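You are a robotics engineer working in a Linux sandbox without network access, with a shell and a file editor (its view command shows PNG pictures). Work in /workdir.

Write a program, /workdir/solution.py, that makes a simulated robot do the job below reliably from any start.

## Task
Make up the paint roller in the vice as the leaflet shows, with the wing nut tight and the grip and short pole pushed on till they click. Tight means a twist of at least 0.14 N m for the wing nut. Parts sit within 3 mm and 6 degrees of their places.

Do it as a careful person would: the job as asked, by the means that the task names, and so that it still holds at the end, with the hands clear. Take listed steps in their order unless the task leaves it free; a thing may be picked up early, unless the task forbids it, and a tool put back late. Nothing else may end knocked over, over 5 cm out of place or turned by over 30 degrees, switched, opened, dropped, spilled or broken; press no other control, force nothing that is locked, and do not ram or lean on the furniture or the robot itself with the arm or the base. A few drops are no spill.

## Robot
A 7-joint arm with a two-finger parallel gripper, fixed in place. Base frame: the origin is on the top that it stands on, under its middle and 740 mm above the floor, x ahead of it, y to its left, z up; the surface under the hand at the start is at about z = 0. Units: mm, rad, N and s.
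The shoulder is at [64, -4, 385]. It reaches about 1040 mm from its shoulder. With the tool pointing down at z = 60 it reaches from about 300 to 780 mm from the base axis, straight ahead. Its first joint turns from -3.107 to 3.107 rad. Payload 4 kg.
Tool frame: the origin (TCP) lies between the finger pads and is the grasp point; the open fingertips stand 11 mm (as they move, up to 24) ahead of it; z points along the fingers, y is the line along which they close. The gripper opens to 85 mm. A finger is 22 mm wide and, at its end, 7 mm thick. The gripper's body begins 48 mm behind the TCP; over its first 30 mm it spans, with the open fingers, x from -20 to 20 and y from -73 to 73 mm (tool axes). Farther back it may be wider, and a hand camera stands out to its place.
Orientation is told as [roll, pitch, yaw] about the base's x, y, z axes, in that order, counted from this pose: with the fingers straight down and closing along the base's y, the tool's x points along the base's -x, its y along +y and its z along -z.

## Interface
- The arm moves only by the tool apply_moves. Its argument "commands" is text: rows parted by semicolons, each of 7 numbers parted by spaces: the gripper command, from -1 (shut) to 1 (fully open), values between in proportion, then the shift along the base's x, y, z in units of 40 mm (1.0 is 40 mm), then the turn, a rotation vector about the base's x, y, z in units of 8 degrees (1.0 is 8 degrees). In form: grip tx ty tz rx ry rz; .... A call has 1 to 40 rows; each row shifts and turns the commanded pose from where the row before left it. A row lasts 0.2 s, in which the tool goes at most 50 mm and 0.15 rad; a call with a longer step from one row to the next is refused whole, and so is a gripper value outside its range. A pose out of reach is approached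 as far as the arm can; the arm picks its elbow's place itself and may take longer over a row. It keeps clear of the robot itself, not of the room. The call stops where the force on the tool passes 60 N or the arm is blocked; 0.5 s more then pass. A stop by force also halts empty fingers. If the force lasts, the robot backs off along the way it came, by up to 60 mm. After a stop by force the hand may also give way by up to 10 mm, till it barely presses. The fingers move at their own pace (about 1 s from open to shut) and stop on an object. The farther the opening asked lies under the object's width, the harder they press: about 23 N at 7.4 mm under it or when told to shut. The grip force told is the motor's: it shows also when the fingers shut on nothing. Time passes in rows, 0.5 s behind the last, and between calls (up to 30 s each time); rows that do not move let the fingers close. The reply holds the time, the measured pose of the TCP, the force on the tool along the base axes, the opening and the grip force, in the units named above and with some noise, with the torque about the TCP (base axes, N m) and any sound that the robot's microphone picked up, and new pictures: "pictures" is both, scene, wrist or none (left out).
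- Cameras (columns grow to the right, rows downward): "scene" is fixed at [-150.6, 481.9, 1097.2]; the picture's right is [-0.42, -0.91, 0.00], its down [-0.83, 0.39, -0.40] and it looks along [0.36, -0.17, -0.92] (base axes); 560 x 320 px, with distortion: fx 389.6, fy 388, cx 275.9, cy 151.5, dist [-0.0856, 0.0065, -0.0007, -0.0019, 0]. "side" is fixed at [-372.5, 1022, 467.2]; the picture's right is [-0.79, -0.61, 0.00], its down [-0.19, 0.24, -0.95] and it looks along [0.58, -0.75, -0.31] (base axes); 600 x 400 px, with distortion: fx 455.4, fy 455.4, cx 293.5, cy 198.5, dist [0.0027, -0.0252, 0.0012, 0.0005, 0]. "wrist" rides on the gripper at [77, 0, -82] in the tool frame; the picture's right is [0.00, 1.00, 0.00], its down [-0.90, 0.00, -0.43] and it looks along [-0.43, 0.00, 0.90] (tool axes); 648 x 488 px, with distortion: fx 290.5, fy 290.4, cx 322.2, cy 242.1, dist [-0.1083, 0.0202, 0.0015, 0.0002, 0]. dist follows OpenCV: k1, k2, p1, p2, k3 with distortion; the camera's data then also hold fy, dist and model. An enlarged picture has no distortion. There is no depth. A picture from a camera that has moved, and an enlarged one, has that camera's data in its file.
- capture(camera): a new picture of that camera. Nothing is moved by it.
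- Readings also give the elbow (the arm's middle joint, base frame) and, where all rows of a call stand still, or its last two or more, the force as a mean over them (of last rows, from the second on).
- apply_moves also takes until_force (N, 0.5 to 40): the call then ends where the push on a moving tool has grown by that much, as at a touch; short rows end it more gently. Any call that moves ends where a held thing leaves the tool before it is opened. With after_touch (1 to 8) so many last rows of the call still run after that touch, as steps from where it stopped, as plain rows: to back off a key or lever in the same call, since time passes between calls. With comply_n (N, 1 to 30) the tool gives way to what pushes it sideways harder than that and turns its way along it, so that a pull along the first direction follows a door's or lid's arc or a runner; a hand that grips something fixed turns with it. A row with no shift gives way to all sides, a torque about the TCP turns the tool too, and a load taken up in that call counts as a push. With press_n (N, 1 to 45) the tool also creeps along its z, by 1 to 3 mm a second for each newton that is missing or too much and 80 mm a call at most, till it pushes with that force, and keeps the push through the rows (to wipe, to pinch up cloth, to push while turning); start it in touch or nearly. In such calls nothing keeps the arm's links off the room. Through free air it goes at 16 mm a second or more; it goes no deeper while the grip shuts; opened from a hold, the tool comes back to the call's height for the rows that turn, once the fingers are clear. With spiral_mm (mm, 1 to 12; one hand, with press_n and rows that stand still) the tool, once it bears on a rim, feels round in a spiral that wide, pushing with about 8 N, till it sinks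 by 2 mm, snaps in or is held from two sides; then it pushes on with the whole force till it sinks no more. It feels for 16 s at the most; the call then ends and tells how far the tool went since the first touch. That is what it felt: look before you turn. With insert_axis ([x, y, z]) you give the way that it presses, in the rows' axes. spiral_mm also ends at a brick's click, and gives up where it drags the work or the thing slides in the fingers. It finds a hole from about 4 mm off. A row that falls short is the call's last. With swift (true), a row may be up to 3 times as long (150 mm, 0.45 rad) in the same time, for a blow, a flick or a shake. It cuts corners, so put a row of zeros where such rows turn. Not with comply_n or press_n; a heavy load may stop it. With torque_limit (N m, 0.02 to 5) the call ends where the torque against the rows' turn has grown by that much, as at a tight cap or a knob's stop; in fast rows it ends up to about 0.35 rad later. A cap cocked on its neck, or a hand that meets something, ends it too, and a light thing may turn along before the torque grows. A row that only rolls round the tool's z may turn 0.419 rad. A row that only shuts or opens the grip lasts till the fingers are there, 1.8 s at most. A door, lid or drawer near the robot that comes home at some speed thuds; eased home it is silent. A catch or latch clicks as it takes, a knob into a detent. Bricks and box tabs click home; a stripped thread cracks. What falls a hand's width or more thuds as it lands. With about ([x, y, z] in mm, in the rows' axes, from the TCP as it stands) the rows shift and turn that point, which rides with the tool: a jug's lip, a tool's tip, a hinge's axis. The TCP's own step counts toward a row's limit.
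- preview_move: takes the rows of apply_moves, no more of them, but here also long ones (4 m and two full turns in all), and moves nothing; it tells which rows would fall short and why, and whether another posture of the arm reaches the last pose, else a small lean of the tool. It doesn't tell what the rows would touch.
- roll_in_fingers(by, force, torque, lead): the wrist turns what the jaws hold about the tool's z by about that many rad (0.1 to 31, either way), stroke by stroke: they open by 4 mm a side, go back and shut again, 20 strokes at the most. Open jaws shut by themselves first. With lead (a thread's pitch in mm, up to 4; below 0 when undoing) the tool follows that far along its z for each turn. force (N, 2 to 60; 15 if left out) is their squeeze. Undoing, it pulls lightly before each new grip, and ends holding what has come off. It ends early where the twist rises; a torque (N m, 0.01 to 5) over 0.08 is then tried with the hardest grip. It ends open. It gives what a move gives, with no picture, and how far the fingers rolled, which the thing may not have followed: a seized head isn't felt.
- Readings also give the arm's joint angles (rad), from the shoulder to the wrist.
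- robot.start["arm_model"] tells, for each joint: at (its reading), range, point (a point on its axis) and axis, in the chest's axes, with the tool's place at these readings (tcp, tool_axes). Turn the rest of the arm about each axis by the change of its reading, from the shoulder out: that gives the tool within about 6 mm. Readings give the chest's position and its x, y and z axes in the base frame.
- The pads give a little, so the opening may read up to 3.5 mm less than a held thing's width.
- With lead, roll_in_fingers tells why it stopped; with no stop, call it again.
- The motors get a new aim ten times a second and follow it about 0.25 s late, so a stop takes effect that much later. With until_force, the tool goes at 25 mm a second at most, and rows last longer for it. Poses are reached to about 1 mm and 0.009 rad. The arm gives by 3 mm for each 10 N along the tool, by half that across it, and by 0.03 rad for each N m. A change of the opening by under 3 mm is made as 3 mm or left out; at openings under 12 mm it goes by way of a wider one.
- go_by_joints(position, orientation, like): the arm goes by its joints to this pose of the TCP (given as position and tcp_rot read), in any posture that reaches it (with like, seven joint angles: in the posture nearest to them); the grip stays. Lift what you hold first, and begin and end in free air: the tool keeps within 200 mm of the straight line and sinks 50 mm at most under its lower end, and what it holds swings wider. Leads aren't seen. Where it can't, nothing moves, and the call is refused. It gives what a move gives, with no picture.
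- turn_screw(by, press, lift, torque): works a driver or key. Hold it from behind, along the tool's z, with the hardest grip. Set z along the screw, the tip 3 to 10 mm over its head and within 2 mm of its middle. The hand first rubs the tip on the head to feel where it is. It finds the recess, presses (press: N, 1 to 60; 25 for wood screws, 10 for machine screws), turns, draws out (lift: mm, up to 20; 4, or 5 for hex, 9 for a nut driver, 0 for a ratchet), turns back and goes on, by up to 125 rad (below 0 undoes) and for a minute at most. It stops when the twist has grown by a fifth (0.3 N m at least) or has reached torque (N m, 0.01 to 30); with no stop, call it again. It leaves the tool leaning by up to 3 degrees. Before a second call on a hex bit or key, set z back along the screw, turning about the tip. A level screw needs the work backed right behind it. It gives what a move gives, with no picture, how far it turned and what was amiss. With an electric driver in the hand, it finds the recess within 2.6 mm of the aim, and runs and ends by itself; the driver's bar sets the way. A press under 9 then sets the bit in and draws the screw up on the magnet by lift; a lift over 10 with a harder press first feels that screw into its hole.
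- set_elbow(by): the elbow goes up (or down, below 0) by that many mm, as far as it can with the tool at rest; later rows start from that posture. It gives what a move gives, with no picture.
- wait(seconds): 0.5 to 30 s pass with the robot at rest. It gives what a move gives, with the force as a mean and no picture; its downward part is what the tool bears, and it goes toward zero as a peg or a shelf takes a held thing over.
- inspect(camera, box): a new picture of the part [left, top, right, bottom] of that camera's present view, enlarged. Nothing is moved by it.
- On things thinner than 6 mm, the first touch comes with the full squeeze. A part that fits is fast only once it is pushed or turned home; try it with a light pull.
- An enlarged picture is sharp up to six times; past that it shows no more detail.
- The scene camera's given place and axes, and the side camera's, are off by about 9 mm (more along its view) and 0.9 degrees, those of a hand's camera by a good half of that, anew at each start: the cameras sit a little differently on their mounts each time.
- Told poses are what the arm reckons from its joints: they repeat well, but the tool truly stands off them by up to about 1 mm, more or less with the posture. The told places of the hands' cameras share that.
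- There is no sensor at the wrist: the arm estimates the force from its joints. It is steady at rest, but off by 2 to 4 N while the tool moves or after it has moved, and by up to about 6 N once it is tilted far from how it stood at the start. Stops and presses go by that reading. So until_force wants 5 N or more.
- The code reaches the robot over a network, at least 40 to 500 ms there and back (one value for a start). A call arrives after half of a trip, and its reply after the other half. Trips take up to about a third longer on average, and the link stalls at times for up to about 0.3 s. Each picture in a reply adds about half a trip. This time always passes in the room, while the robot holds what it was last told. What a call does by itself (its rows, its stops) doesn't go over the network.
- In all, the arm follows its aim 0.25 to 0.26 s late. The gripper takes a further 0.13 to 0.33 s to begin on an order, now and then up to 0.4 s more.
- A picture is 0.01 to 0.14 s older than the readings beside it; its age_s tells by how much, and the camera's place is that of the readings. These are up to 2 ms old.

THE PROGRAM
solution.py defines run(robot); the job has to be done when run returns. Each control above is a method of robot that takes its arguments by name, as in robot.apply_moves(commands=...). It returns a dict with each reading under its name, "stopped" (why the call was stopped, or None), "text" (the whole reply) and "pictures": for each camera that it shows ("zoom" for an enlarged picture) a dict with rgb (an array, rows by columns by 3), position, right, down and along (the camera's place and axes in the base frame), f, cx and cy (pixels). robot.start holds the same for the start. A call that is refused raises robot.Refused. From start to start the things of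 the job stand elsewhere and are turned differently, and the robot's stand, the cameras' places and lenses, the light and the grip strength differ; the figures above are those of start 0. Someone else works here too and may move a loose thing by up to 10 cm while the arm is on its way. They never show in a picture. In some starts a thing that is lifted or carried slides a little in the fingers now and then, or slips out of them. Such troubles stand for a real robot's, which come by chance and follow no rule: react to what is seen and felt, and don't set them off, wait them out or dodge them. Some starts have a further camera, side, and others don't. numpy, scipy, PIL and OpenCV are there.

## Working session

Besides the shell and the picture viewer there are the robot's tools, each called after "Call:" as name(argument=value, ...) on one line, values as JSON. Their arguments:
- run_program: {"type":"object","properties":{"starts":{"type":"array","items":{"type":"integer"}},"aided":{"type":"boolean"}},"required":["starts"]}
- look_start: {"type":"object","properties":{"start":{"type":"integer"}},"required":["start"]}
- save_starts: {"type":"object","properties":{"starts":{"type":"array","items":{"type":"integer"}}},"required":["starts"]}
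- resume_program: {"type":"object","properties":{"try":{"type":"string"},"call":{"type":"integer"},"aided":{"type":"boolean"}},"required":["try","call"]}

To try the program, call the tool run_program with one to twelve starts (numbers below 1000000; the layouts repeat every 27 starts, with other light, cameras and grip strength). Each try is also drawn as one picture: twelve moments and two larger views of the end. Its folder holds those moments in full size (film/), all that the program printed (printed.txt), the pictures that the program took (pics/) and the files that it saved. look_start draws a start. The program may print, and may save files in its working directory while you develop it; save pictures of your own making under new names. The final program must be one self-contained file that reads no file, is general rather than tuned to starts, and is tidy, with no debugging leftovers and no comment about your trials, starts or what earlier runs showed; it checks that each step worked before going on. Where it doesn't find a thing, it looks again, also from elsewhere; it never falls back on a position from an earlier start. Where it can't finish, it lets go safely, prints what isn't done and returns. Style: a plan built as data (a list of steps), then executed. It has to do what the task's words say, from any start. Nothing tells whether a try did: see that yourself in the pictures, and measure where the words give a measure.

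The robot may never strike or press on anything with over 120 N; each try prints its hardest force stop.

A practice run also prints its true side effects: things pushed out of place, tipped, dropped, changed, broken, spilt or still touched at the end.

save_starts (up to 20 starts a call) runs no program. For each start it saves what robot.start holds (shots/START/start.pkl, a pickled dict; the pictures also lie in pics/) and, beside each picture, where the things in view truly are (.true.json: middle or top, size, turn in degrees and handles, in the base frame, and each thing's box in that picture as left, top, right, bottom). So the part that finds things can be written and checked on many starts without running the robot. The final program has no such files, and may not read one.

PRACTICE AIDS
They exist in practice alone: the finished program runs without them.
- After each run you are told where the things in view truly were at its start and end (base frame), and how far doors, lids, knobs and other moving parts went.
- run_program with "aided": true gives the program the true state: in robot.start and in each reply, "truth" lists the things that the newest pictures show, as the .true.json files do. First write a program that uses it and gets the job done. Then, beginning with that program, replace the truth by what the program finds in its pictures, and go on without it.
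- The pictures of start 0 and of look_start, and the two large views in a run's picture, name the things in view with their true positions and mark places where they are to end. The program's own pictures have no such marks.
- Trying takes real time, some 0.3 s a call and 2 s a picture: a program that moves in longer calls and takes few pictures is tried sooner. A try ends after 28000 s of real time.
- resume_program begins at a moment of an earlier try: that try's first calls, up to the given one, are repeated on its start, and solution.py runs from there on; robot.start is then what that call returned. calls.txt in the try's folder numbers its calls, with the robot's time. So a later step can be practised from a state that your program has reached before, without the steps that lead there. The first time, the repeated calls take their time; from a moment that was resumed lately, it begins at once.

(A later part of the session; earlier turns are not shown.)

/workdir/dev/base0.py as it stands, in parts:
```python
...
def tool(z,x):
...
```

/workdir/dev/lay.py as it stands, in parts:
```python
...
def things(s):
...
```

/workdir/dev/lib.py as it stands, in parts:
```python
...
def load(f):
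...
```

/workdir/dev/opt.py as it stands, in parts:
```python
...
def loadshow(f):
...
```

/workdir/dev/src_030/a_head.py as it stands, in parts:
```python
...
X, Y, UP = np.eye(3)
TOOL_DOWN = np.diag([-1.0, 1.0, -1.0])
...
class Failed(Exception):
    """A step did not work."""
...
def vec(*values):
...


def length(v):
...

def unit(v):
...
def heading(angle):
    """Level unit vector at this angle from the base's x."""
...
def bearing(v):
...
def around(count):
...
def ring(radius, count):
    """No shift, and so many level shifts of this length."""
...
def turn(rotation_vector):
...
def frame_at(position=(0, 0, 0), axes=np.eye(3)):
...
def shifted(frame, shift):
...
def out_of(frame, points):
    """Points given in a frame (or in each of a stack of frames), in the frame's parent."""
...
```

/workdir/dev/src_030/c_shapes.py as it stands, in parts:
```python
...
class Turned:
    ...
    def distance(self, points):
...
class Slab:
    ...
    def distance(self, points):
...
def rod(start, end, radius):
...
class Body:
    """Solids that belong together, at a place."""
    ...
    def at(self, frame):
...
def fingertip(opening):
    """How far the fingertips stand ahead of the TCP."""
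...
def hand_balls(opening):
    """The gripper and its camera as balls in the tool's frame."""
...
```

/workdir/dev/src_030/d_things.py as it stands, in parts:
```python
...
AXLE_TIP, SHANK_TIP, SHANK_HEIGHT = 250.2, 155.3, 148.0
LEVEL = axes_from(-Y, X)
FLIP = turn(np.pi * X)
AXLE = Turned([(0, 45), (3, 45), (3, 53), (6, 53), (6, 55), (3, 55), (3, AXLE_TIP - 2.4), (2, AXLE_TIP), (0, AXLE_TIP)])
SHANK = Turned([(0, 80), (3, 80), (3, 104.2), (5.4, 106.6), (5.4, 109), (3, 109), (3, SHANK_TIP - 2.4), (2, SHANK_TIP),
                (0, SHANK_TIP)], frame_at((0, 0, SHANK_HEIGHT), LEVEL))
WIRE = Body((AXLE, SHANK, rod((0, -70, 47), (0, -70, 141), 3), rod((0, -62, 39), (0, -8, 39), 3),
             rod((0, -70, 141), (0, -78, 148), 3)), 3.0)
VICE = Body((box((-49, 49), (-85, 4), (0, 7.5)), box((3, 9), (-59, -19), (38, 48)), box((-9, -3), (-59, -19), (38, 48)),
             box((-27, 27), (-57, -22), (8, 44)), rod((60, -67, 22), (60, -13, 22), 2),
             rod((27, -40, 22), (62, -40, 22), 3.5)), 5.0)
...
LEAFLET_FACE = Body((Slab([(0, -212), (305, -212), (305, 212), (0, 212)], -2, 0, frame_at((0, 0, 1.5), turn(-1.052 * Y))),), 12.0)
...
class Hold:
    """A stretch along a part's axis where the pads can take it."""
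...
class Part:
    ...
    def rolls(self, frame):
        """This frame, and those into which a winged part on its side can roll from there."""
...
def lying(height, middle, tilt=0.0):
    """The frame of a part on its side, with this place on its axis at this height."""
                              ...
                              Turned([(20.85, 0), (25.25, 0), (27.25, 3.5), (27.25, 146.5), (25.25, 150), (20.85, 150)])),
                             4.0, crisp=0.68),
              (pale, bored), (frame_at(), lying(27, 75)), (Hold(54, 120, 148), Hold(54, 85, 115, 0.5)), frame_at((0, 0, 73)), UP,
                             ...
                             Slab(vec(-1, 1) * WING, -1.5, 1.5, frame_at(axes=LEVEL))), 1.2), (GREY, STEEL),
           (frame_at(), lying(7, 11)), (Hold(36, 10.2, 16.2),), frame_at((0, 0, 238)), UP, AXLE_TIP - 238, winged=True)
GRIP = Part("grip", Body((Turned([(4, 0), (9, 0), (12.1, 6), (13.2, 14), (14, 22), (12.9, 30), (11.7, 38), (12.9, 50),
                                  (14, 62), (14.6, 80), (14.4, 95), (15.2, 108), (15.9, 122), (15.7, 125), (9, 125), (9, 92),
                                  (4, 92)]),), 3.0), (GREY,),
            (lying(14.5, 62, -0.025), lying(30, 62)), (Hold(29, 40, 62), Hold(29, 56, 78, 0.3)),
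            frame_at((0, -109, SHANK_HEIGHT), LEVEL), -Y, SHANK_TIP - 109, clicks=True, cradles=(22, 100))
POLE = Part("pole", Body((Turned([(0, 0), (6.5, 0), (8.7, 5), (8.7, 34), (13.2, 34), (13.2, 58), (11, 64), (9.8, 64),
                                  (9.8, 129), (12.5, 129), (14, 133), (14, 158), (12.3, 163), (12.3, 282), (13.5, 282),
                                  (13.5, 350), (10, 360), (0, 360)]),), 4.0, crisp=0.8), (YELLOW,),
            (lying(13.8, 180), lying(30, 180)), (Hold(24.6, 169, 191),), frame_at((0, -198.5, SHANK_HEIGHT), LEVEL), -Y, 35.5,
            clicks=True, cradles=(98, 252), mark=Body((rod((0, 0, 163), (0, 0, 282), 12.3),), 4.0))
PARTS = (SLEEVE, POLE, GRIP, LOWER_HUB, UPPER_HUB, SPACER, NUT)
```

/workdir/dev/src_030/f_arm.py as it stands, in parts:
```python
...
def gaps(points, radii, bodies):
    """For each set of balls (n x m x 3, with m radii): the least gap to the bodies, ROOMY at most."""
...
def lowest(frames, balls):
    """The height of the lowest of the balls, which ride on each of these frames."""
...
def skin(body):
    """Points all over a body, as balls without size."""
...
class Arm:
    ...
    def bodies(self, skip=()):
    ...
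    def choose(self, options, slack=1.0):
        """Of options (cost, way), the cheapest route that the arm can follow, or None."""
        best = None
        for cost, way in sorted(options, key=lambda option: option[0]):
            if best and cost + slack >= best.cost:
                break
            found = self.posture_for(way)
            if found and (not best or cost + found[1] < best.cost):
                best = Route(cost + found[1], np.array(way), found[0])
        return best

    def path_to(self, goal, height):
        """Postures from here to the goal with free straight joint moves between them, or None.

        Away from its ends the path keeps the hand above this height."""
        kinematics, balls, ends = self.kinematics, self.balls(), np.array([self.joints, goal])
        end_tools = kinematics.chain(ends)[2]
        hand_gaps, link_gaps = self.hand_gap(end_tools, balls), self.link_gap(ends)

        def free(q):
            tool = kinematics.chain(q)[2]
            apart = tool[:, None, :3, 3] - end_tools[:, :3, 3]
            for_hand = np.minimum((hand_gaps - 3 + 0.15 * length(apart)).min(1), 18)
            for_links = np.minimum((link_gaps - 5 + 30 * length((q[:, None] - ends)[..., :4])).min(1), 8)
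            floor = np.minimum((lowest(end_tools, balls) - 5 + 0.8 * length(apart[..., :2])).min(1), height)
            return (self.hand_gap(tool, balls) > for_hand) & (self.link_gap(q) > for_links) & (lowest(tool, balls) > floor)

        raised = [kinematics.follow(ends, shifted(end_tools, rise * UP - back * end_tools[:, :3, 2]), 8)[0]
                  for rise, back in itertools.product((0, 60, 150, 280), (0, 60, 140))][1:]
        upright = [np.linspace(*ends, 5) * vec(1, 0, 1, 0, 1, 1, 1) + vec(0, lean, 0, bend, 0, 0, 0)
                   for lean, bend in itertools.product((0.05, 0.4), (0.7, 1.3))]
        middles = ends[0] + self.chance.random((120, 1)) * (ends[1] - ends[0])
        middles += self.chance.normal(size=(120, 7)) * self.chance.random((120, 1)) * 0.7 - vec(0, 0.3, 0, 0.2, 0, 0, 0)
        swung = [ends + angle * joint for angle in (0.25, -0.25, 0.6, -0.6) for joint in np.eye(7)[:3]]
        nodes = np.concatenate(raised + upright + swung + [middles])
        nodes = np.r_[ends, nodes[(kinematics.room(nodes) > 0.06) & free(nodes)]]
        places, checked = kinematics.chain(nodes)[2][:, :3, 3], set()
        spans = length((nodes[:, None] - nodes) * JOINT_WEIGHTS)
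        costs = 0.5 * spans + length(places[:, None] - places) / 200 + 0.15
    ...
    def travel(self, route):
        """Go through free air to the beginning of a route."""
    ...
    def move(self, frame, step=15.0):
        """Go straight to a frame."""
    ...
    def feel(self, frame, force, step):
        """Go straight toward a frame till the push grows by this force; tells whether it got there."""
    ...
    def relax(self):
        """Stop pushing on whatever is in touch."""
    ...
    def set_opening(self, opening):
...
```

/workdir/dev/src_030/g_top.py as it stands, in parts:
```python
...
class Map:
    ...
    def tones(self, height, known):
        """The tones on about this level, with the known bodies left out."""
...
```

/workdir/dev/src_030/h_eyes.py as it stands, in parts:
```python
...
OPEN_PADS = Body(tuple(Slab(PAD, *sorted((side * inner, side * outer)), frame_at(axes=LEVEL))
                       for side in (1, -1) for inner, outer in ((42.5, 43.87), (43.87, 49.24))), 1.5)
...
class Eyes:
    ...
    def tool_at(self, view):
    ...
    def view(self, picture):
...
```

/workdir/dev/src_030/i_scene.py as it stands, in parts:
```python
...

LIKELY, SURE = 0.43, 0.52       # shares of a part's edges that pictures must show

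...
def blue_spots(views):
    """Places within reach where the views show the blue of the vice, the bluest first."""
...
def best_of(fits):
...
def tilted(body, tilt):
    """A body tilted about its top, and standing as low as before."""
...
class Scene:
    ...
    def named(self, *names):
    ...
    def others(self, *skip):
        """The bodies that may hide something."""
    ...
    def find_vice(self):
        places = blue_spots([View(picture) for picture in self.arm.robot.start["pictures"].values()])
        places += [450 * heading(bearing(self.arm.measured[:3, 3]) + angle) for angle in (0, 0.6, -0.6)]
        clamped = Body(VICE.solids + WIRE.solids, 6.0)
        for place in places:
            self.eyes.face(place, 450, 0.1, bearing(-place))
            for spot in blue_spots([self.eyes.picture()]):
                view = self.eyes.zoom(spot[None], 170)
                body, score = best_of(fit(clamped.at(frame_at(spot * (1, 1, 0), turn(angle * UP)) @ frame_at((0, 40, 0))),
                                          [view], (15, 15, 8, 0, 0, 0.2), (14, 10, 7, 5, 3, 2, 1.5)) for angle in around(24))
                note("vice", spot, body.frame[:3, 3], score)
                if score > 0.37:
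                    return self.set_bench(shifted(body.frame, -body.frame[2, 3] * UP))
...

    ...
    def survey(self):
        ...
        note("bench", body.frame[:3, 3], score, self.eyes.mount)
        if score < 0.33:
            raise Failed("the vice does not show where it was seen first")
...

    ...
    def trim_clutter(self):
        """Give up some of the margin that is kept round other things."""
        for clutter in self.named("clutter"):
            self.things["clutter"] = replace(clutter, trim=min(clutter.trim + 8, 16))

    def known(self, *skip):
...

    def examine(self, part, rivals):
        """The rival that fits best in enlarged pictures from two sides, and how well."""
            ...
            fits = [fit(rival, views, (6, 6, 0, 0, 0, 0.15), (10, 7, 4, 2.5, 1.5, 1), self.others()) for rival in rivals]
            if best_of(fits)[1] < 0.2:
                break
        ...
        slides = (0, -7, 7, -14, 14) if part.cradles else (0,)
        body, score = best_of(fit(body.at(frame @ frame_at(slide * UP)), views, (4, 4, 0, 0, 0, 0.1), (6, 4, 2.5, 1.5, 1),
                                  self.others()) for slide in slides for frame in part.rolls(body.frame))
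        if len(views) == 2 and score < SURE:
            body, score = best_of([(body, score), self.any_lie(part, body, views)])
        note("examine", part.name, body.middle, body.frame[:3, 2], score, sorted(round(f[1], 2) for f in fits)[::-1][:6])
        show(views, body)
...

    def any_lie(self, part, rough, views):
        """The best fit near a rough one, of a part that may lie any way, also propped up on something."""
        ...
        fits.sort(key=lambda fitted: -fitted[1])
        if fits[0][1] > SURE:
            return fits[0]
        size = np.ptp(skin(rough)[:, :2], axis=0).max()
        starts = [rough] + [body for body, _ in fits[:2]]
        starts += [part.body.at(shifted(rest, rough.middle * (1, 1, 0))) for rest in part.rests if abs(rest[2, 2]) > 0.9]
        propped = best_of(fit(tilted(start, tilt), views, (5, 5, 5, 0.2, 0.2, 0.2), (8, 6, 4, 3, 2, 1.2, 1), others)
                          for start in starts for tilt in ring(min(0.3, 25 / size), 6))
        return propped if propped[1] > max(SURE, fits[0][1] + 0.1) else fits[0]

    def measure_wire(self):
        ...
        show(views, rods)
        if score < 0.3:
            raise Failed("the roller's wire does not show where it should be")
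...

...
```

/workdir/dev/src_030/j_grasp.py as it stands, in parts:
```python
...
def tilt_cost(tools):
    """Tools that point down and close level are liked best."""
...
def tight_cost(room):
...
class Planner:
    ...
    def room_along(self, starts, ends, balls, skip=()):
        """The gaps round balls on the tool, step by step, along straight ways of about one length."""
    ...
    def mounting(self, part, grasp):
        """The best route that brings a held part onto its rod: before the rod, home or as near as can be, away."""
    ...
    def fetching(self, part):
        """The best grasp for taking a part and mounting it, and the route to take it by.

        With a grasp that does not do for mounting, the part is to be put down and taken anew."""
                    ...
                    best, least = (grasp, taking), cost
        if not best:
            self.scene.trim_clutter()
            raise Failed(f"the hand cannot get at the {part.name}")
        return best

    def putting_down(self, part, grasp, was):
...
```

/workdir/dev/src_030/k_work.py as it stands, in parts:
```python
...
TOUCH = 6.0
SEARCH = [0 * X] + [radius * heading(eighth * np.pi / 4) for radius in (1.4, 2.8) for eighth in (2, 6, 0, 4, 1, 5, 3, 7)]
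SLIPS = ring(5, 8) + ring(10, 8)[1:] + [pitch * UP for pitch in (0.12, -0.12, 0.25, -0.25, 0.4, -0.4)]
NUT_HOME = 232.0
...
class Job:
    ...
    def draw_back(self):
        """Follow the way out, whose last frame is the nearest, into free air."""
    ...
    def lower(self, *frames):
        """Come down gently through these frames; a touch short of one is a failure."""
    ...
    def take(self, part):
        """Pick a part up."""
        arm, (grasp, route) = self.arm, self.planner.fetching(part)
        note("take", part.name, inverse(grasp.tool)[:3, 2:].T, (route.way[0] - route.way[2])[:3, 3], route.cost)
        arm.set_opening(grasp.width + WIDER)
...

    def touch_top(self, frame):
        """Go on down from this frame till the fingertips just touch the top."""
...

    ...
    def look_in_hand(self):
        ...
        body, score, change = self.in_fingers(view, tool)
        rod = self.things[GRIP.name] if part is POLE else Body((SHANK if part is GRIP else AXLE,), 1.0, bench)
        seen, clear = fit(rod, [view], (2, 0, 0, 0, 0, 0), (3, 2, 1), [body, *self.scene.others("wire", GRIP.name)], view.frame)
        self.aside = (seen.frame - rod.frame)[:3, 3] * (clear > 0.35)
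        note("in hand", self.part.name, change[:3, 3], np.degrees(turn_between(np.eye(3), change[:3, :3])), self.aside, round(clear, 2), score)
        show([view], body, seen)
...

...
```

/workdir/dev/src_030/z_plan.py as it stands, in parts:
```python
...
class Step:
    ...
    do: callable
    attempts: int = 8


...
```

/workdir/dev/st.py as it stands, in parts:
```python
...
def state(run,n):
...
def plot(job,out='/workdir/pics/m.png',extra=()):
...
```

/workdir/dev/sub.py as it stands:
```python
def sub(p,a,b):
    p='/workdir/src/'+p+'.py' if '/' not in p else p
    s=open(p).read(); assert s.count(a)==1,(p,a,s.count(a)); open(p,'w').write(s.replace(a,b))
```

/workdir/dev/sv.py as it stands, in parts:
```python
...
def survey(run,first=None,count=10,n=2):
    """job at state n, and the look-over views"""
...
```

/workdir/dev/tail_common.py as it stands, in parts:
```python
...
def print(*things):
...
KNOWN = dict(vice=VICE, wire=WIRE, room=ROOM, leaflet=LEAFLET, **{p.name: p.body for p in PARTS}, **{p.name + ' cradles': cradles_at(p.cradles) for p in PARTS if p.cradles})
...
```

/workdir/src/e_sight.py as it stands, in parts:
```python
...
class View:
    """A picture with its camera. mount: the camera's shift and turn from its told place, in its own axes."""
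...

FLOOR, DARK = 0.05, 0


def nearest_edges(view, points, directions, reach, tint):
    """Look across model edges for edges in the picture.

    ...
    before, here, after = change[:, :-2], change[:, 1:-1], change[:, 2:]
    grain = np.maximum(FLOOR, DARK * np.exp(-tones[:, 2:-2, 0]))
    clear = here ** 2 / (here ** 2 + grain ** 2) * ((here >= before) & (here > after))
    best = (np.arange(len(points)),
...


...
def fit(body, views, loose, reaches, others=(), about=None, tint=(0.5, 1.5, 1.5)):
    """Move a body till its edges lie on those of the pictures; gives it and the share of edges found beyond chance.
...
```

```bash
cd /workdir && python3 - <<'EOF'
exec(open('dev/sub.py').read())
sub('e_sight','''    grain = np.maximum(FLOOR, DARK * np.exp(-tones[:, 2:-2, 0]))
    clear = here ** 2 / (here ** 2 + grain ** 2) *''','''    clear = here ** 2 / (here ** 2 + 0.035 ** 2) *''')
sub('e_sight','''FLOOR, DARK = 0.05, 0


''','')
sub('d_things','crisp=0.68','crisp=0.75')
sub('i_scene','LIKELY, SURE = 0.43, 0.52','LIKELY, SURE = 0.36, 0.5')
sub('i_scene','''        body, score = best_of(fit(body.at(frame @ frame_at(slide * UP)), views, (4, 4, 0, 0, 0, 0.1), (6, 4, 2.5, 1.5, 1),
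                                  self.others()) for slide in slides for frame in part.rolls(body.frame))
        if len(views) == 2 and score < SURE:
            body, score = best_of([(body, score), self.any_lie(part, body, views)])
''','''        body, score = self.rated(views, (fit(body.at(frame @ frame_at(slide * UP)), views, (4, 4, 0, 0, 0, 0.1),
                                             (6, 4, 2.5, 1.5, 1), self.others())
                                         for slide in slides for frame in part.rolls(body.frame)))
        if len(views) == 2 and score < SURE:
            body, score = best_of([(body, score), self.any_lie(part, body, views)])
''')
sub('i_scene','''    def examine(self, part, rivals):''','''    def rated(self, views, fits):
        """The best of these fits, and how well the views show it, each by itself."""
        body = best_of(fits)[0]
        return body, np.mean([fit(body, [view], (1, 1, 0, 0, 0, 0.02), (1.5, 1), self.others())[1] for view in views])

    def examine(self, part, rivals):''')
sub('i_scene','''        if fits[0][1] > SURE:
            return fits[0]
''','''        resting = self.rated(views, fits)
        if resting[1] > SURE:
            return resting
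''')
sub('i_scene','''        propped = best_of(fit(tilted(start, tilt), views, (5, 5, 5, 0.2, 0.2, 0.2), (8, 6, 4, 3, 2, 1.2, 1), others)
                          for start in starts for tilt in ring(min(0.3, 25 / size), 6))
        return propped if propped[1] > max(SURE, fits[0][1] + 0.1) else fits[0]
''','''        propped = self.rated(views, (fit(tilted(start, tilt), views, (5, 5, 5, 0.2, 0.2, 0.2), (8, 6, 4, 3, 2, 1.2, 1), others)
                                     for start in starts for tilt in ring(min(0.3, 25 / size), 6)))
        return propped if propped[1] > max(SURE, resting[1] + 0.1) else resting
''')
EOF
cat dev/sv.py; ls runs/030_start63/pics | head -40; head -12 runs/030_start63/log.txt
```

```text
exec(open('dev/st.py').read())
import os
def note(*a): pass
def survey(run,first=None,count=10,n=2):
    """job at state n, and the look-over views"""
    job=state(run,n); cam=job.eyes.camera
    first=pickle.load(open(f'runs/{run}/state1.pkl','rb'))['calls'] if first is None else first
    fs=[f for f in sorted(glob.glob(f'runs/{run}/pics/*_wrist.png')) if int(os.path.basename(f)[:3])>first][:count]
    V=[]
    for f in fs:
        v=View(load(f),job.eyes.mount); b=hand_balls(85); b=b[b[:,2]>-80]
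        v.hand=np.c_[out_of(v.told@inverse(cam),b[:,:3]),b[:,3]+1]; V.append(v)
    return job,V
def topmap(job,V): return Map(V,job.scene.bench,[STAND,COLUMN,*job.scene.named('vice','room','leaflet')])
def tone_im(t):
    l,a,b=t[...,0],t[...,1],t[...,2]; g=l-(a-b)/3; 
    return np.clip(np.exp(np.stack([g-b,g,g+a],-1))*150,0,255).astype(np.uint8)
000_scene.json
000_scene.png
000_side.json
000_side.png
000_wrist.json
000_wrist.png
008_wrist.json
008_wrist.png
009_zoom.json
009_zoom.png
015_wrist.json
015_wrist.png
019_wrist.json
019_wrist.png
024_wrist.json
024_wrist.png
033_wrist.json
033_wrist.png
038_wrist.json
038_wrist.png
042_wrist.json
042_wrist.png
046_wrist.json
046_wrist.png
051_wrist.json
051_wrist.png
061_wrist.json
061_wrist.png
066_wrist.json
066_wrist.png
071_zoom.json
071_zoom.png
076_zoom.json
076_zoom.png
081_zoom.json
081_zoom.png
086_zoom.json
086_zoom.png
091_zoom.json
091_zoom.png
[0s c0] ==== step 0 find the vice t 0.0
[0s c0] to drop []
[7s c6] vice [305.77 162.99  15.  ] [308.36 202.6    6.66] 0.5
[7s c6] ==== step 1 find the parts t 16.7
[90s c51] bench [309.88 201.02  -1.35] 0.54 [-0.76 -3.2   3.12  0.    0.   -0.01]
[94s c51] leaflet [ 153.06 -183.6    -0.  ] 0.61
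[219s c59] examine sleeve [406.46  98.59  75.  ] [0. 0. 1.] 0.63 [0.63]
          show 1 [406.46  98.59  75.  ] [([406.0, 98.0, 75.0], 160.0, 0)]
[318s c67] examine pole [ 405.92 -144.29   30.  ] [-0. -1.  0.] 0.6 [0.59, 0.4, 0.33, 0.3, 0.29, 0.28]
          show 2 [ 405.92 -144.29   30.  ] [([406.0, -145.0, 30.0], -180.0, 90)]
[381s c76] examine grip [200.66   8.01  30.  ] [ 0. -1.  0.] 0.58 [0.58, 0.48, 0.43, 0.43, 0.41, 0.4]
          show 3 [200.66   8.01  30.  ] [([201.0, 8.0, 30.0], -177.0, 90)]
```

```bash
cd /workdir && cat > dev/t57.py <<'EOF'
exec(open('dev/sv.py').read())
runs=[os.path.basename(d) for d in sorted(glob.glob('runs/030_*')+glob.glob('runs/025_*'))][int(sys.argv[1])::2]
clamped = Body(VICE.solids + WIRE.solids, 6.0)
for run in runs:
    if not os.path.exists(f'runs/{run}/state3.pkl'): continue
    job,V=survey(run); out=[run]
    z=sorted(glob.glob(f'runs/{run}/pics/*_zoom.png'))[0]; view=View(load(z))
    spot=blue_spots([View(load(f)) for f in sorted(glob.glob(f'runs/{run}/pics/*_wrist.png'))[1:2]])
    if spot:
        spot=spot[0]
        F=[fit(clamped.at(frame_at(spot * (1, 1, 0), turn(angle * UP)) @ frame_at((0, 40, 0))),[view], (15, 15, 8, 0, 0, 0.2), (14, 10, 7, 5, 3, 2, 1.5)) for angle in around(24)]
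        b,s=best_of(F); ok=lambda b: length((b.frame-job.scene.bench)[:2,3])<25
        out+=['vice',ok(b),round(s,2),'wrong',round(max(s for b,s in F if not ok(b)),2)]
    out+=['bench',round(fit(clamped.at(job.scene.bench),V,(10,10,2,0,0,.05),(3,2,1))[1],2),'off',round(fit(clamped.at(job.scene.bench@frame_at((40,30,0))),V,(10,10,2,0,0,.05),(12,8,5,3,2,1))[1],2)]
    F=[fit(LEAFLET_FACE.at(job.scene.bench @ frame_at((145, along, 0))), V, (15, 15, 0, 0, 0, 0.04),(20, 14, 10, 6, 4, 2), tint=(0.2, 1.5, 1.5)) for along in range(-260, -70, 20)]
    b,s=best_of(F); out+=['leaf',round(s,2),(b.frame-job.things['leaflet'].frame)[:2,3].round(1)]
    mean=View(dict(load(sorted(glob.glob(f'runs/{run}/pics/*_wrist.png'))[2]),rgb=np.mean([v.rgb for v in V],0)),job.eyes.mount); tool=job.eyes.tool_at(mean)
    p,s=fit(OPEN_PADS.at(tool), [mean], (3, 3, 3, 0, 0, 0), (4, 2, 1, 0.7)); out+=['pads',round(s,2),round((p.frame - tool)[:3, 3] @ mean.frame[:3, 2],2)]
    W=[];C=[]
    for f in sorted(glob.glob(f'runs/{run}/show*.pkl')):
        n,VV,fr=loadshow(f)
        if n[0]=='wire':
            W=[round(fit(Body((AXLE, SHANK), 1.5, fr@frame_at(o)), VV, (2, 2, 1.5, 0.002, 0.002, 0.01), (3, 2, 1, 0.7, 0.5),[VICE.at(fr)])[1],2) for o in ((0,0,0),(9,7,0))]; bench=fr
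        if n[0]=='in hand':
            d=pickle.load(open(f,'rb')); part=[p for p in PARTS if p.name==n[1]][0]
            rod_=GRIP.body.at(d['things']['grip']) if part is POLE else Body((SHANK if part is GRIP else AXLE,), 1.0, bench)
            oth=[part.body.at(fr)]+[KNOWN[k].at(x) for k,x in d['things'].items() if k in KNOWN and k not in ('room','wire','grip')]
            seen,c=fit(rod_,VV,(2,0,0,0,0,0),(3,2,1),oth,VV[0].frame); C.append((n[1][:2],n[2],round(c,2),round(length((seen.frame-rod_.frame)[:3,3]),1)))
    print(*out,'wire',W,'\n     ',' '.join(f'{a}:{b:.2f}>{c}({d})' for a,b,c,d in C),flush=True)
EOF
(python3 dev/t57.py 0 > dev/o1.txt 2>&1) & (python3 dev/t57.py 1 > dev/o2.txt 2>&1); wait; cat dev/o1.txt dev/o2.txt
```

```text
025_start27 vice True 0.34 wrong 0.17 bench 0.42 off 0.01 leaf 0.67 [-0.  -0.1] pads 0.76 -0.79 wire [0.57, 0.09] 
      sp:0.82>0.67(0.0) lo:0.84>0.78(0.0)
025_start29 vice True 0.39 wrong 0.24 bench 0.43 off 0.02 leaf 0.65 [ 0.1 -0. ] pads 0.77 -0.73 wire [0.46, 0.11] 
      sp:0.75>0.59(1.2) lo:0.56>0.35(1.0) lo:0.46>0.24(0.9) sl:0.56>0.48(0.2) up:0.73>0.62(1.0) wi:0.69>0.61(0.1) wi:0.63>0.5(0.1)
025_start32 vice True 0.36 wrong 0.17 bench 0.4 off 0.01 leaf 0.55 [-0. -0.] pads 0.74 -0.8 wire [0.5, 0.06] 
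      sp:0.90>0.71(0.3) lo:0.82>0.76(0.3)
025_start34 vice True 0.39 wrong 0.11 bench 0.37 off 0.02 leaf 0.52 [ 0. -0.] pads 0.79 -0.69 wire [0.46, 0.02] 
      sp:0.68>0.39(0.5) lo:0.68>0.46(0.3) sl:0.67>0.6(1.0) sl:0.48>0.33(0.9) up:0.83>0.7(1.0)
025_start36 vice True 0.25 wrong 0.15 bench 0.41 off 0.02 leaf 0.57 [ 0.2 -0.1] pads 0.73 -0.77 wire [0.43, 0.0] 
      sp:0.63>0.43(0.1) lo:0.63>0.52(0.1) sl:0.76>0.75(0.5) up:0.71>0.51(0.0)
025_start38 vice True 0.43 wrong 0.18 bench 0.43 off 0.01 leaf 0.63 [ 0.2 -0.1] pads 0.75 -0.72 wire [0.54, 0.13] 
      sp:0.53>0.33(0.1) lo:0.59>0.53(0.3) sl:0.60>0.53(0.2) up:0.78>0.7(0.3) wi:0.64>0.29(0.6) gr:0.54>0.41(0.3) po:0.00>0.0(0.0)
030_start54 vice True 0.33 wrong 0.22 bench 0.4 off -0.02 leaf 0.57 [-0.  -0.1] pads 0.77 -0.75 wire [0.51, 0.14] 
      sp:0.68>0.6(0.3) lo:0.76>0.72(0.3) sl:0.83>0.8(0.6) up:0.89>0.81(0.4) wi:0.54>0.39(1.3) gr:0.00>0.0(0.0) gr:0.30>0.22(0.3) po:0.00>0.0(0.0)
030_start56 vice True 0.44 wrong 0.2 bench 0.42 off 0.01 leaf 0.63 [ 0.1 -0.1] pads 0.76 -0.82 wire [0.49, 0.13] 
      sp:0.64>0.59(0.4) lo:0.67>0.61(0.3) sl:0.53>0.46(0.7) up:0.78>0.7(0.9) wi:0.81>0.78(0.6) gr:0.34>0.29(0.0) po:0.00>0.0(0.0)
030_start58 vice True 0.41 wrong 0.17 bench 0.43 off 0.0 leaf 0.66 [ 0.1 -0. ] pads 0.78 -0.76 wire [0.5, 0.14] 
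      sp:0.63>0.6(0.2) lo:0.78>0.78(0.1) sl:0.65>0.62(0.3) up:0.67>0.68(0.2) wi:0.39>0.29(0.3) gr:0.70>0.64(0.5) po:0.00>0.0(0.0)
030_start60 vice True 0.4 wrong 0.23 bench 0.39 off -0.0 leaf 0.58 [ 0.  -0.1] pads 0.75 -0.76 wire [0.5, 0.09] 
      sp:0.67>0.62(0.0) lo:0.75>0.73(0.2) sl:0.79>0.77(0.3) up:0.77>0.66(0.3) wi:0.25>0.14(0.6) gr:0.51>0.46(0.2) po:0.00>0.0(0.0)
030_start62 vice True 0.36 wrong 0.19 bench 0.39 off 0.01 leaf 0.59 [ 0.1 -0.1] pads 0.73 -0.84 wire [0.54, 0.11] 
      sp:0.57>0.56(0.1) lo:0.72>0.71(0.2) sl:0.61>0.56(0.6) up:0.72>0.6(0.3) wi:0.40>0.33(0.4) gr:0.61>0.56(0.4) po:0.00>0.0(0.0)
030_start64 vice True 0.43 wrong 0.16 bench 0.44 off 0.0 leaf 0.62 [-0. -0.] pads 0.74 -0.76 wire [0.51, 0.09] 
      sp:0.41>0.24(0.2) lo:0.51>0.4(0.3) sl:0.73>0.66(0.2) up:0.82>0.68(0.1) wi:0.76>0.66(0.1) gr:0.16>0.11(0.6) po:0.00>0.0(0.0) po:0.00>0.0(0.0)
025_start28 vice True 0.3 wrong 0.16 bench 0.33 off 0.01 leaf 0.53 [ 0.1 -0. ] pads 0.75 -0.78 wire [0.4, 0.08] 
      sp:0.84>0.69(0.8) lo:0.83>0.82(0.7) sl:0.54>0.35(0.6)
025_start31 vice True 0.33 wrong 0.17 bench 0.4 off -0.0 leaf 0.64 [ 0. -0.] pads 0.71 -0.77 wire [0.41, 0.11] 
      sp:0.79>0.83(0.3) lo:0.76>0.69(0.2) sl:0.55>0.44(0.0) up:0.71>0.33(0.5) wi:0.45>0.14(0.1) gr:0.57>0.48(0.1) po:0.00>0.0(0.0)
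025_start33 vice True 0.4 wrong 0.21 bench 0.38 off -0.0 leaf 0.64 [ 0. -0.] pads 0.68 -0.82 wire [0.52, 0.11] 
      sp:0.63>0.39(0.1) lo:0.66>0.56(0.2) sl:0.51>0.43(0.3) up:0.71>0.59(0.1) wi:0.42>0.14(0.2) gr:0.45>0.26(0.0) po:0.00>0.0(0.0)
025_start35 vice True 0.39 wrong 0.19 bench 0.42 off 0.02 leaf 0.63 [ 0.1 -0.1] pads 0.78 -0.83 wire [0.54, 0.12] 
      sp:0.61>0.43(0.0) lo:0.66>0.55(0.0)
025_start37 vice True 0.41 wrong 0.13 bench 0.45 off -0.0 leaf 0.64 [ 0.1 -0.1] pads 0.78 -0.83 wire [0.44, 0.06] 
      sp:0.84>0.66(0.3) lo:0.81>0.69(0.1) sl:0.64>0.53(1.0) up:0.74>0.59(0.2)
025_start40 vice True 0.45 wrong 0.13 bench 0.46 off -0.0 leaf 0.66 [-0. -0.] pads 0.77 -0.87 wire [0.52, 0.11] 
      sp:0.89>0.77(0.4) lo:0.82>0.71(0.2) sl:0.22>0.01(1.2) up:0.85>0.77(0.6)
030_start55 vice True 0.36 wrong 0.15 bench 0.36 off -0.01 leaf 0.57 [ 0. -0.] pads 0.68 -0.8 wire [0.39, 0.08] 
      sp:0.50>0.35(0.9) lo:0.61>0.53(0.9) sl:0.61>0.57(0.3) up:0.55>0.36(0.7) up:0.44>0.29(0.7) wi:0.12>0.01(0.1) gr:0.51>0.38(0.2) po:0.00>0.0(0.0)
030_start57 vice True 0.39 wrong 0.16 bench 0.4 off 0.0 leaf 0.59 [ 0.2 -0.1] pads 0.73 -0.77 wire [0.42, 0.16] 
      sp:0.65>0.61(0.3) lo:0.70>0.66(0.2) sl:0.60>0.57(0.7) up:0.32>0.06(0.6) wi:0.42>0.34(0.9)
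030_start59 vice True 0.42 wrong 0.18 bench 0.44 off -0.0 leaf 0.6 [ 0.1 -0.1] pads 0.77 -0.74 wire [0.48, 0.03] 
      sp:0.68>0.59(0.4) lo:0.75>0.67(0.5) sl:0.60>0.47(0.9) up:0.78>0.54(1.2) wi:0.33>0.15(0.1)
030_start61 vice True 0.4 wrong 0.1 bench 0.43 off 0.01 leaf 0.56 [-0.  -0.1] pads 0.76 -0.86 wire [0.6, 0.07] 
      sp:0.67>0.58(0.2) sp:0.62>0.51(0.4) sp:0.68>0.59(0.3) lo:0.77>0.7(0.1) sl:0.75>0.71(0.1) up:0.76>0.5(0.2) wi:0.35>0.17(0.2) gr:0.43>0.16(0.2) po:0.00>0.0(0.0)
030_start63 vice True 0.37 wrong 0.17 bench 0.41 off -0.01 leaf 0.62 [ 0.  -0.1] pads 0.79 -0.77 wire [0.51, 0.0] 
      sp:0.67>0.56(0.1) lo:0.81>0.76(0.1) sl:0.61>0.52(0.1) up:0.85>0.67(0.5)
030_start65 vice True 0.4 wrong 0.16 bench 0.37 off 0.01 leaf 0.57 [ 0.  -0.1] pads 0.75 -0.84 wire [0.48, 0.06] 
      sp:0.49>0.33(0.7) lo:0.48>0.33(0.8) sl:0.36>0.22(0.0) sl:0.50>0.46(0.0) up:0.77>0.56(0.5) wi:0.38>0.21(0.1) gr:0.43>0.29(0.8) po:0.00>0.0(0.0)
```

```bash
cd /workdir && python3 - <<'EOF'
exec(open('dev/sub.py').read())
sub('i_scene','if score > 0.37:','if score > 0.2:')
sub('i_scene','if score < 0.33:','if score < 0.2:')
sub('i_scene','if score < 0.3:','if score < 0.25:')
sub('i_scene','if best_of(fits)[1] < 0.2:','if best_of(fits)[1] < 0.08:')
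sub('k_work','''        rod = self.things[GRIP.name] if part is POLE else Body((SHANK if part is GRIP else AXLE,), 1.0, bench)
        seen, clear = fit(rod, [view], (2, 0, 0, 0, 0, 0), (3, 2, 1), [body, *self.scene.others("wire", GRIP.name)], view.frame)
        self.aside = (seen.frame - rod.frame)[:3, 3] * (clear > 0.35)
''','''        wire = Body((SHANK if part.clicks else AXLE,), 1.0, bench)
        seen, clear = fit(wire, [view], (2, 0, 0, 0, 0, 0), (3, 2, 1), [body, *self.scene.others("wire")], view.frame)
        self.aside = (seen.frame - wire.frame)[:3, 3] * (clear > 0.2)
''')
sub('k_work','''SLIPS = ring(5, 8) + ring(10, 8)[1:] + [pitch * UP for pitch in (0.12, -0.12, 0.25, -0.25, 0.4, -0.4)]''',
'''SLIPS = ([shift for slide in (5, 10, 16, 23) for shift in ring(slide, 8)[1:]]
         + [pitch * UP for pitch in (0, 0.12, -0.12, 0.25, -0.25, 0.4, -0.4)])''')
sub('d_things','(frame_at(), lying(7, 11)), (Hold(36','(frame_at(), lying(7, 11), frame_at((0, 0, 22), FLIP)), (Hold(36')
EOF
grep -n "examine grip\|Trouble" runs/030_start57/log.txt | head -8;  grep -n "examine grip\|Trouble" runs/030_start59/log.txt | head; grep -A1 "examine grip" runs/030_start57/log.txt | sed -n 4,5p;  grep -A1 "examine grip" runs/030_start59/log.txt | sed -n 4,5p; cat dev/t50.py
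```

```text
11:[358s c62] examine grip [200.65 306.64  30.  ] [ 0. -1.  0.] 0.68 [0.68, 0.29, 0.27, 0.27, 0.26, 0.24]
153:[1147s c474] Trouble, trying to push the grip on till it clicks: a move ended early: the held thing left the tool; the commanded pose is now the measured one.
158:[1234s c523] examine grip [369.82 291.43  14.51] [-0.25 -0.97  0.02] 0.68 [0.68, 0.68, 0.29, 0.28, 0.22, 0.22]
161:[1240s c523] Trouble, trying to push the grip on till it clicks: the hand cannot get at the grip.
163:[1242s c523] Trouble, trying to push the grip on till it clicks: the hand cannot get at the grip.
165:[1245s c523] Trouble, trying to push the grip on till it clicks: the hand cannot get at the grip.
167:[1249s c523] Trouble, trying to push the grip on till it clicks: the hand cannot get at the grip.
169:[1253s c523] Trouble, trying to push the grip on till it clicks: the hand cannot get at the grip.
11:[359s c70] examine grip [200.52 207.24  30.  ] [ 0. -1.  0.] 0.67 [0.67, 0.39, 0.38, 0.38, 0.38, 0.38]
143:[1155s c465] Trouble, trying to push the grip on till it clicks: a move ended early: the held thing left the tool; the commanded pose is now the measured one.
148:[1243s c513] examine grip [236.7  249.49  14.51] [-0.05 -1.    0.02] 0.64 [0.64, 0.42, 0.4, 0.39, 0.37, 0.34]
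151:[1253s c513] Trouble, trying to push the grip on till it clicks: the hand cannot get at the grip.
153:[1257s c513] Trouble, trying to push the grip on till it clicks: the hand cannot get at the grip.
155:[1259s c513] Trouble, trying to push the grip on till it clicks: the hand cannot get at the grip.
157:[1262s c513] Trouble, trying to push the grip on till it clicks: the hand cannot get at the grip.
159:[1264s c513] Trouble, trying to push the grip on till it clicks: the hand cannot get at the grip.
161:[1267s c513] Trouble, trying to push the grip on till it clicks: the hand cannot get at the grip.
163:[1269s c513] Trouble, trying to push the grip on till it clicks: the hand cannot get at the grip.
[1234s c523] examine grip [369.82 291.43  14.51] [-0.25 -0.97  0.02] 0.68 [0.68, 0.68, 0.29, 0.28, 0.22, 0.22]
          show 28 [369.82 291.43  14.51] [([370.0, 292.0, 15.0], 167.0, 89)]
[1243s c513] examine grip [236.7  249.49  14.51] [-0.05 -1.    0.02] 0.64 [0.64, 0.42, 0.4, 0.39, 0.37, 0.34]
          show 28 [236.7  249.49  14.51] [([237.0, 250.0, 15.0], -1.0, 89)]
exec(open('dev/st.py').read())
def note(*a): pass
rng=np.random.default_rng(1)
for run in ('025_start34','025_start36','025_start40','025_start37'):
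  for k in range(4):
    job=state(run,7); sc=job.scene; old=sc.things['wing nut']
    f=frame_at(old.middle*(1,1,0),turn(rng.uniform(0,6.3)*UP))@spun(NUT.rests[1],rng.choice([-1,1])*WING_ROLL)
    sc.things['wing nut']=NUT.body.at(f); t0=time.time()
    try:
        g,r=job.planner.fetching(NUT); m=job.planner.mounting(NUT,g); tool=r.way[2]
        b=hand_balls(36); P=out_of(tool,b[:,:3]); k=(P[:,2]-b[:,3]).argmin()
        print(run,NUT.on_wing(f),'take',round(r.cost,1),'mount',m and round(m.cost,1),'tool z',tool[2,:3],'lowest',(P[k,2]-b[k,3]).round(1),'axial',into(f,P[k])[2].round(1),f'{time.time()-t0:.0f}s')
    except Failed as e: print(run,e)
```

```bash
cd /workdir && cat > dev/t58.py <<'EOF'
exec(open('dev/st.py').read())
def note(*a): pass
CASES=[('030_start57',9,'grip'),('030_start59',9,'grip'),('025_start29',9,'grip'),('025_start40',7,'wing nut'),('025_start36',7,'wing nut')]
def dropped(run,n,name):
    job=state(run,n); part=[p for p in PARTS if p.name==name][0]
    for f in sorted(glob.glob(f'runs/{run}/show*.pkl'))[::-1]:
        d=pickle.load(open(f,'rb'))
        if d['name'][:2]==['examine',name] and any(name.split()[-1] in t['name'] and length(vec(*t['centre'])-part.body.at(d['frame']).middle)<8 for t in d['truth']): break
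    job.things[name]=part.body.at(d['frame']); return job,part
if __name__=='__main__':
    ims=[]
    for c in CASES:
        job,part=dropped(*c); t0=time.time(); m=job.things[part.name].middle; o=job.scene.bench[:3,3]
        im=plot(job,None); x,y=int(500+m[0]-o[0]),int(500-m[1]+o[1]); ims.append(cv2.resize(np.pad(im,((200,200),(200,200),(0,0)),constant_values=255)[y+50:y+350,x+50:x+350],(380,380)))
        for k in range(3):
          try:
            g,r=job.planner.fetching(part); mo=job.planner.mounting(part,g)
            print(c,m,'take',round(r.cost,1),'mount',mo and round(mo.cost,1),'tool',r.way[2][2,:3],g.tool[:3,3],f'{time.time()-t0:.0f}s'); break
          except Failed as e: print(c,m,e,f'{time.time()-t0:.0f}s')
    cv2.imwrite('pics/m.png',np.hstack(ims))
EOF
python3 - <<'EOF'
exec(open('dev/sub.py').read())
sub('d_things','''(lying(14.5, 62, -0.025), lying(30, 62)), (Hold(29, 40, 62), Hold(29, 56, 78, 0.3)),
''','''(lying(14.5, 62, -0.025), lying(30, 62)),
            (Hold(29, 40, 62), Hold(29, 56, 78, 0.3), Hold(29, 80, 102, 2), Hold(28, 12, 32, 3), Hold(31, 104, 124, 3)),
''')
sub('d_things','''(lying(13.8, 180), lying(30, 180)), (Hold(24.6, 169, 191),), frame_at((0, -198.5, SHANK_HEIGHT), LEVEL), -Y, 35.5,
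            clicks=True, cradles=(98, 252), mark=Body((rod((0, 0, 163), (0, 0, 282), 12.3),), 4.0))''',
'''(lying(13.8, 180), lying(30, 180)),
            (Hold(24.6, 169, 191), Hold(24.6, 195, 217, 2), Hold(28, 136, 156, 3), Hold(24.6, 225, 247, 5)),
            frame_at((0, -198.5, SHANK_HEIGHT), LEVEL), -Y, 35.5,
            clicks=True, cradles=(98, 252), mark=Body((rod((0, 0, 163), (0, 0, 282), 12.3),), 4.0))''')
EOF
python3 dev/t58.py
```

```text
('030_start57', 9, 'grip') [369.82 291.43  14.51] take 4.4 mount 0.5 tool [ 0.02 -0.34 -0.94] [ 0.   17.72 91.  ] 4s
('030_start59', 9, 'grip') [236.7  249.49  14.51] take 4.2 mount 0.7 tool [-0.2  -0.   -0.98] [ -0.   -13.45 111.63] 6s
('025_start29', 9, 'grip') [376.58 282.6   14.69] the hand cannot get at the grip 6s
('025_start29', 9, 'grip') [376.58 282.6   14.69] the hand cannot get at the grip 11s
('025_start29', 9, 'grip') [376.58 282.6   14.69] the hand cannot get at the grip 17s
('025_start40', 7, 'wing nut') [248.02 241.13   7.  ] the hand cannot get at the wing nut 1s
('025_start40', 7, 'wing nut') [248.02 241.13   7.  ] the hand cannot get at the wing nut 2s
('025_start40', 7, 'wing nut') [248.02 241.13   7.  ] the hand cannot get at the wing nut 2s
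('025_start36', 7, 'wing nut') [274.91 500.95   7.  ] take 1.9 mount 3.0 tool [-0.  0. -1.] [ 0.  18.5 13.2] 1s
```

View /workdir/pics/m.png

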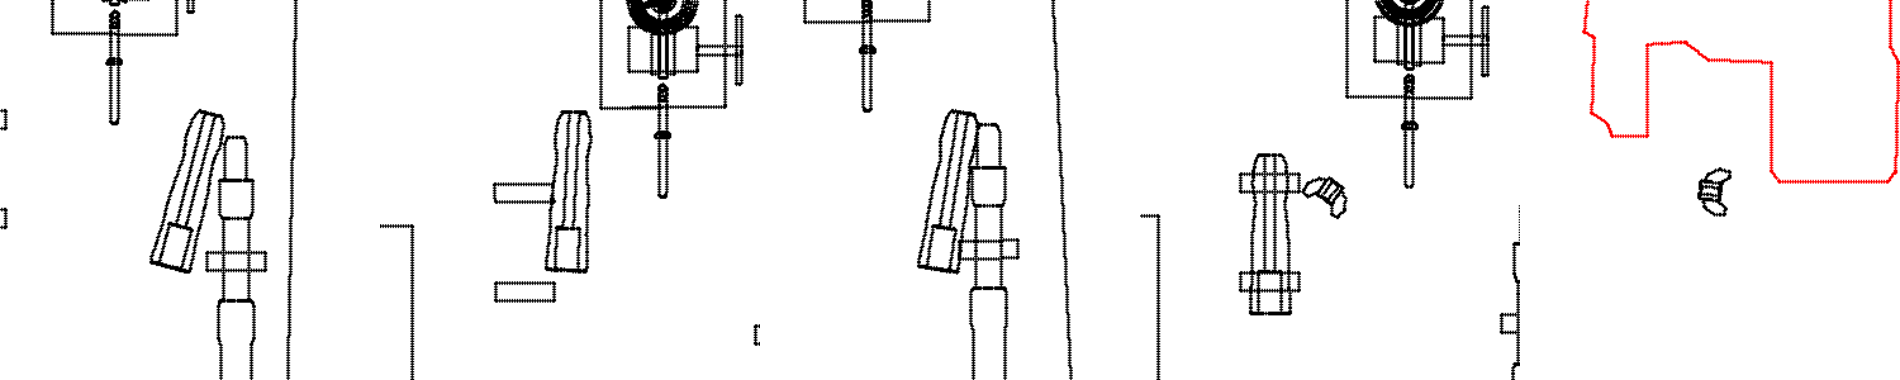

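```bash
cd /workdir && python3 - <<'EOF'
exec(open('dev/sub.py').read())
sub('j_grasp','''        """The best grasp for taking a part and mounting it, and the route to take it by.
''','''        """The best grasp for taking a part and mounting it, and the route to take it by; None if there is none.
''')
sub('j_grasp','''        if not best:
            self.scene.trim_clutter()
            raise Failed(f"the hand cannot get at the {part.name}")
        return best
''','''        return best

    def pushing(self, part):
        """The best route to push a part into the open with the shut fingers: above, behind it, beyond, away."""
        body, others = self.scene.things[part.name], self.arm.bodies([part.name])
        points, hand, options = skin(body)[:, :3], hand_balls(0), []
        size, strokes = length(np.ptp(points[:, :2], axis=0)), np.arange(0, 90, 10)
        for angle in bearing(body.frame[:, 2]) + around(4 if size > 100 else 16):
            way = heading(angle)
            pushed = (points + strokes[:, None, None] * way).reshape(-1, 3)
            room = np.min([other.distance(pushed, 30) for other in others], 0).clip(None, 30).reshape(len(strokes), -1)
            free = np.minimum.accumulate(room.min(1)) > min(room[0].min(), 4) - 1
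            gains = free * (room.mean(1) - room[0].mean() + (room.min(1) - room[0].min()) / 3 - strokes / 40)
            if gains.max() < 1:
                continue
            for aside, lean, yaw in itertools.product((0, 5, -5), ring(0.35, 4), angle + around(4)):
                axes = turn(turn(angle * UP) @ lean) @ turn(yaw * UP) @ TOOL_DOWN
                level = frame_at(body.middle * (1, 1, 0) + aside * np.cross(UP, way) - fingertip(0) * axes[:, 2], axes)
                level = shifted(level, (points[:, 2].min() + 3.5 - lowest(level[None], hand)[0]) * UP)
                nearing = shifted(level, np.arange(-size / 2 - 50, 0, 3)[:, None] * way)
                behind = nearing[np.argmax(gaps(out_of(nearing, hand[:, :3]), hand[:, 3], [body]) < 5)]
                beyond = shifted(behind, (strokes[gains.argmax()] + 4) * way)
                route = np.array([shifted(behind, -70 * axes[:, 2]), behind, beyond, shifted(beyond, -70 * axes[:, 2])])
                least = self.room_along(route[:-1], route[1:], hand, [part.name]).min()
                if least > 1:
                    options.append((tight_cost(least) + tilt_cost(level) + 0.2 * abs(aside) + abs(axes[:, 0] @ way)
                                    - gains.max() / 3, route))
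        return self.arm.choose(options)
''')
sub('k_work','''        arm, (grasp, route) = self.arm, self.planner.fetching(part)
''','''        arm, found = self.arm, self.planner.fetching(part)
        while not found and self.scene.trim_clutter():
            found = self.planner.fetching(part)
        if not found:
            self.push_clear(part)
            raise Failed(f"the {part.name} lay too close to something else")
        grasp, route = found
''')
sub('k_work','''    def touch_top(self, frame):''','''    def push_clear(self, part):
        """Push a part along the top, gently, to where the fingers fit round it."""
        arm, route = self.arm, self.planner.pushing(part)
        if not route:
            del self.things[part.name]
            raise Failed(f"the hand cannot get at the {part.name}")
        note("push", part.name, route.way[:, :3, 3], route.way[1, :3, 2])
        arm.set_opening(0)
        arm.travel(route)
        del self.things[part.name]
        self.lower(route.way[1])
        for _ in range(3):
            if arm.feel(route.way[2], TOUCH, 3.0):
                break
            arm.relax()
        arm.move(shifted(arm.measured, 3 * unit((route.way[1] - route.way[2])[:3, 3])))
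        self.way_out = [shifted(arm.aim, (route.way[3] - route.way[2])[:3, 3])]
        self.draw_back()
        arm.set_opening(85)

    def touch_top(self, frame):''')
sub('i_scene','''        """Give up some of the margin that is kept round other things."""
        for clutter in self.named("clutter"):
            self.things["clutter"] = replace(clutter, trim=min(clutter.trim + 8, 16))
''','''        """Give up some of the margin that is kept round other things; tells whether there was any left."""
        clutter = self.things["clutter"]
        self.things["clutter"] = replace(clutter, trim=min(clutter.trim + 8, 16))
        return clutter.trim < 16
''')
sub('z_plan','attempts: int = 8','attempts: int = 12')
s=open('dev/t58.py').read()
s=s[:s.index("        for k in range(3):")]+'''        r=job.planner.fetching(part); print(c,m,'fetch',bool(r),f'{time.time()-t0:.0f}s')
        r=job.planner.pushing(part); print('   push',r and (r.cost,r.way[1,:3,3],(r.way[2]-r.way[1])[:3,3],r.way[1,:3,1],r.way[1,:3,2]),f'{time.time()-t0:.0f}s')
        if r:
            job.things[part.name]=part.body.at(shifted(job.things[part.name].frame,(r.way[2]-r.way[1])[:3,3]-4*unit((r.way[2]-r.way[1])[:3,3])))
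            r=job.planner.fetching(part); print('   then',r and r[1].cost)
'''
open('dev/t58.py','w').write(s)
EOF
python3 dev/t58.py
```

```text
('030_start57', 9, 'grip') [369.82 291.43  14.51] fetch True 4s
   push (np.float64(-0.7665758607264965), array([390.32, 369.18,  27.3 ]), array([-18.87, -71.55,   0.  ]), array([-0.25, -0.97,  0.  ]), array([ 0.,  0., -1.])) 5s
   then 1.5703177435549076
('030_start59', 9, 'grip') [236.7  249.49  14.51] fetch True 5s
   push None 5s
('025_start29', 9, 'grip') [376.58 282.6   14.69] fetch False 5s
   push (np.float64(1.988905491666883), array([384.06, 360.83,  27.5 ]), array([-13.3 , -82.94,   0.  ]), array([ 0.99, -0.16,  0.  ]), array([ 0.,  0., -1.])) 6s
   then 2.594637957180647
('025_start40', 7, 'wing nut') [248.02 241.13   7.  ] fetch False 1s
   push (np.float64(-2.5375450230161585), array([244.49, 262.66,  27.6 ]), array([  5.5 , -33.55,   0.  ]), array([-0.16,  0.99,  0.  ]), array([ 0.,  0., -1.])) 8s
   then None
('025_start36', 7, 'wing nut') [274.91 500.95   7.  ] fetch True 1s
   push None 1s
```

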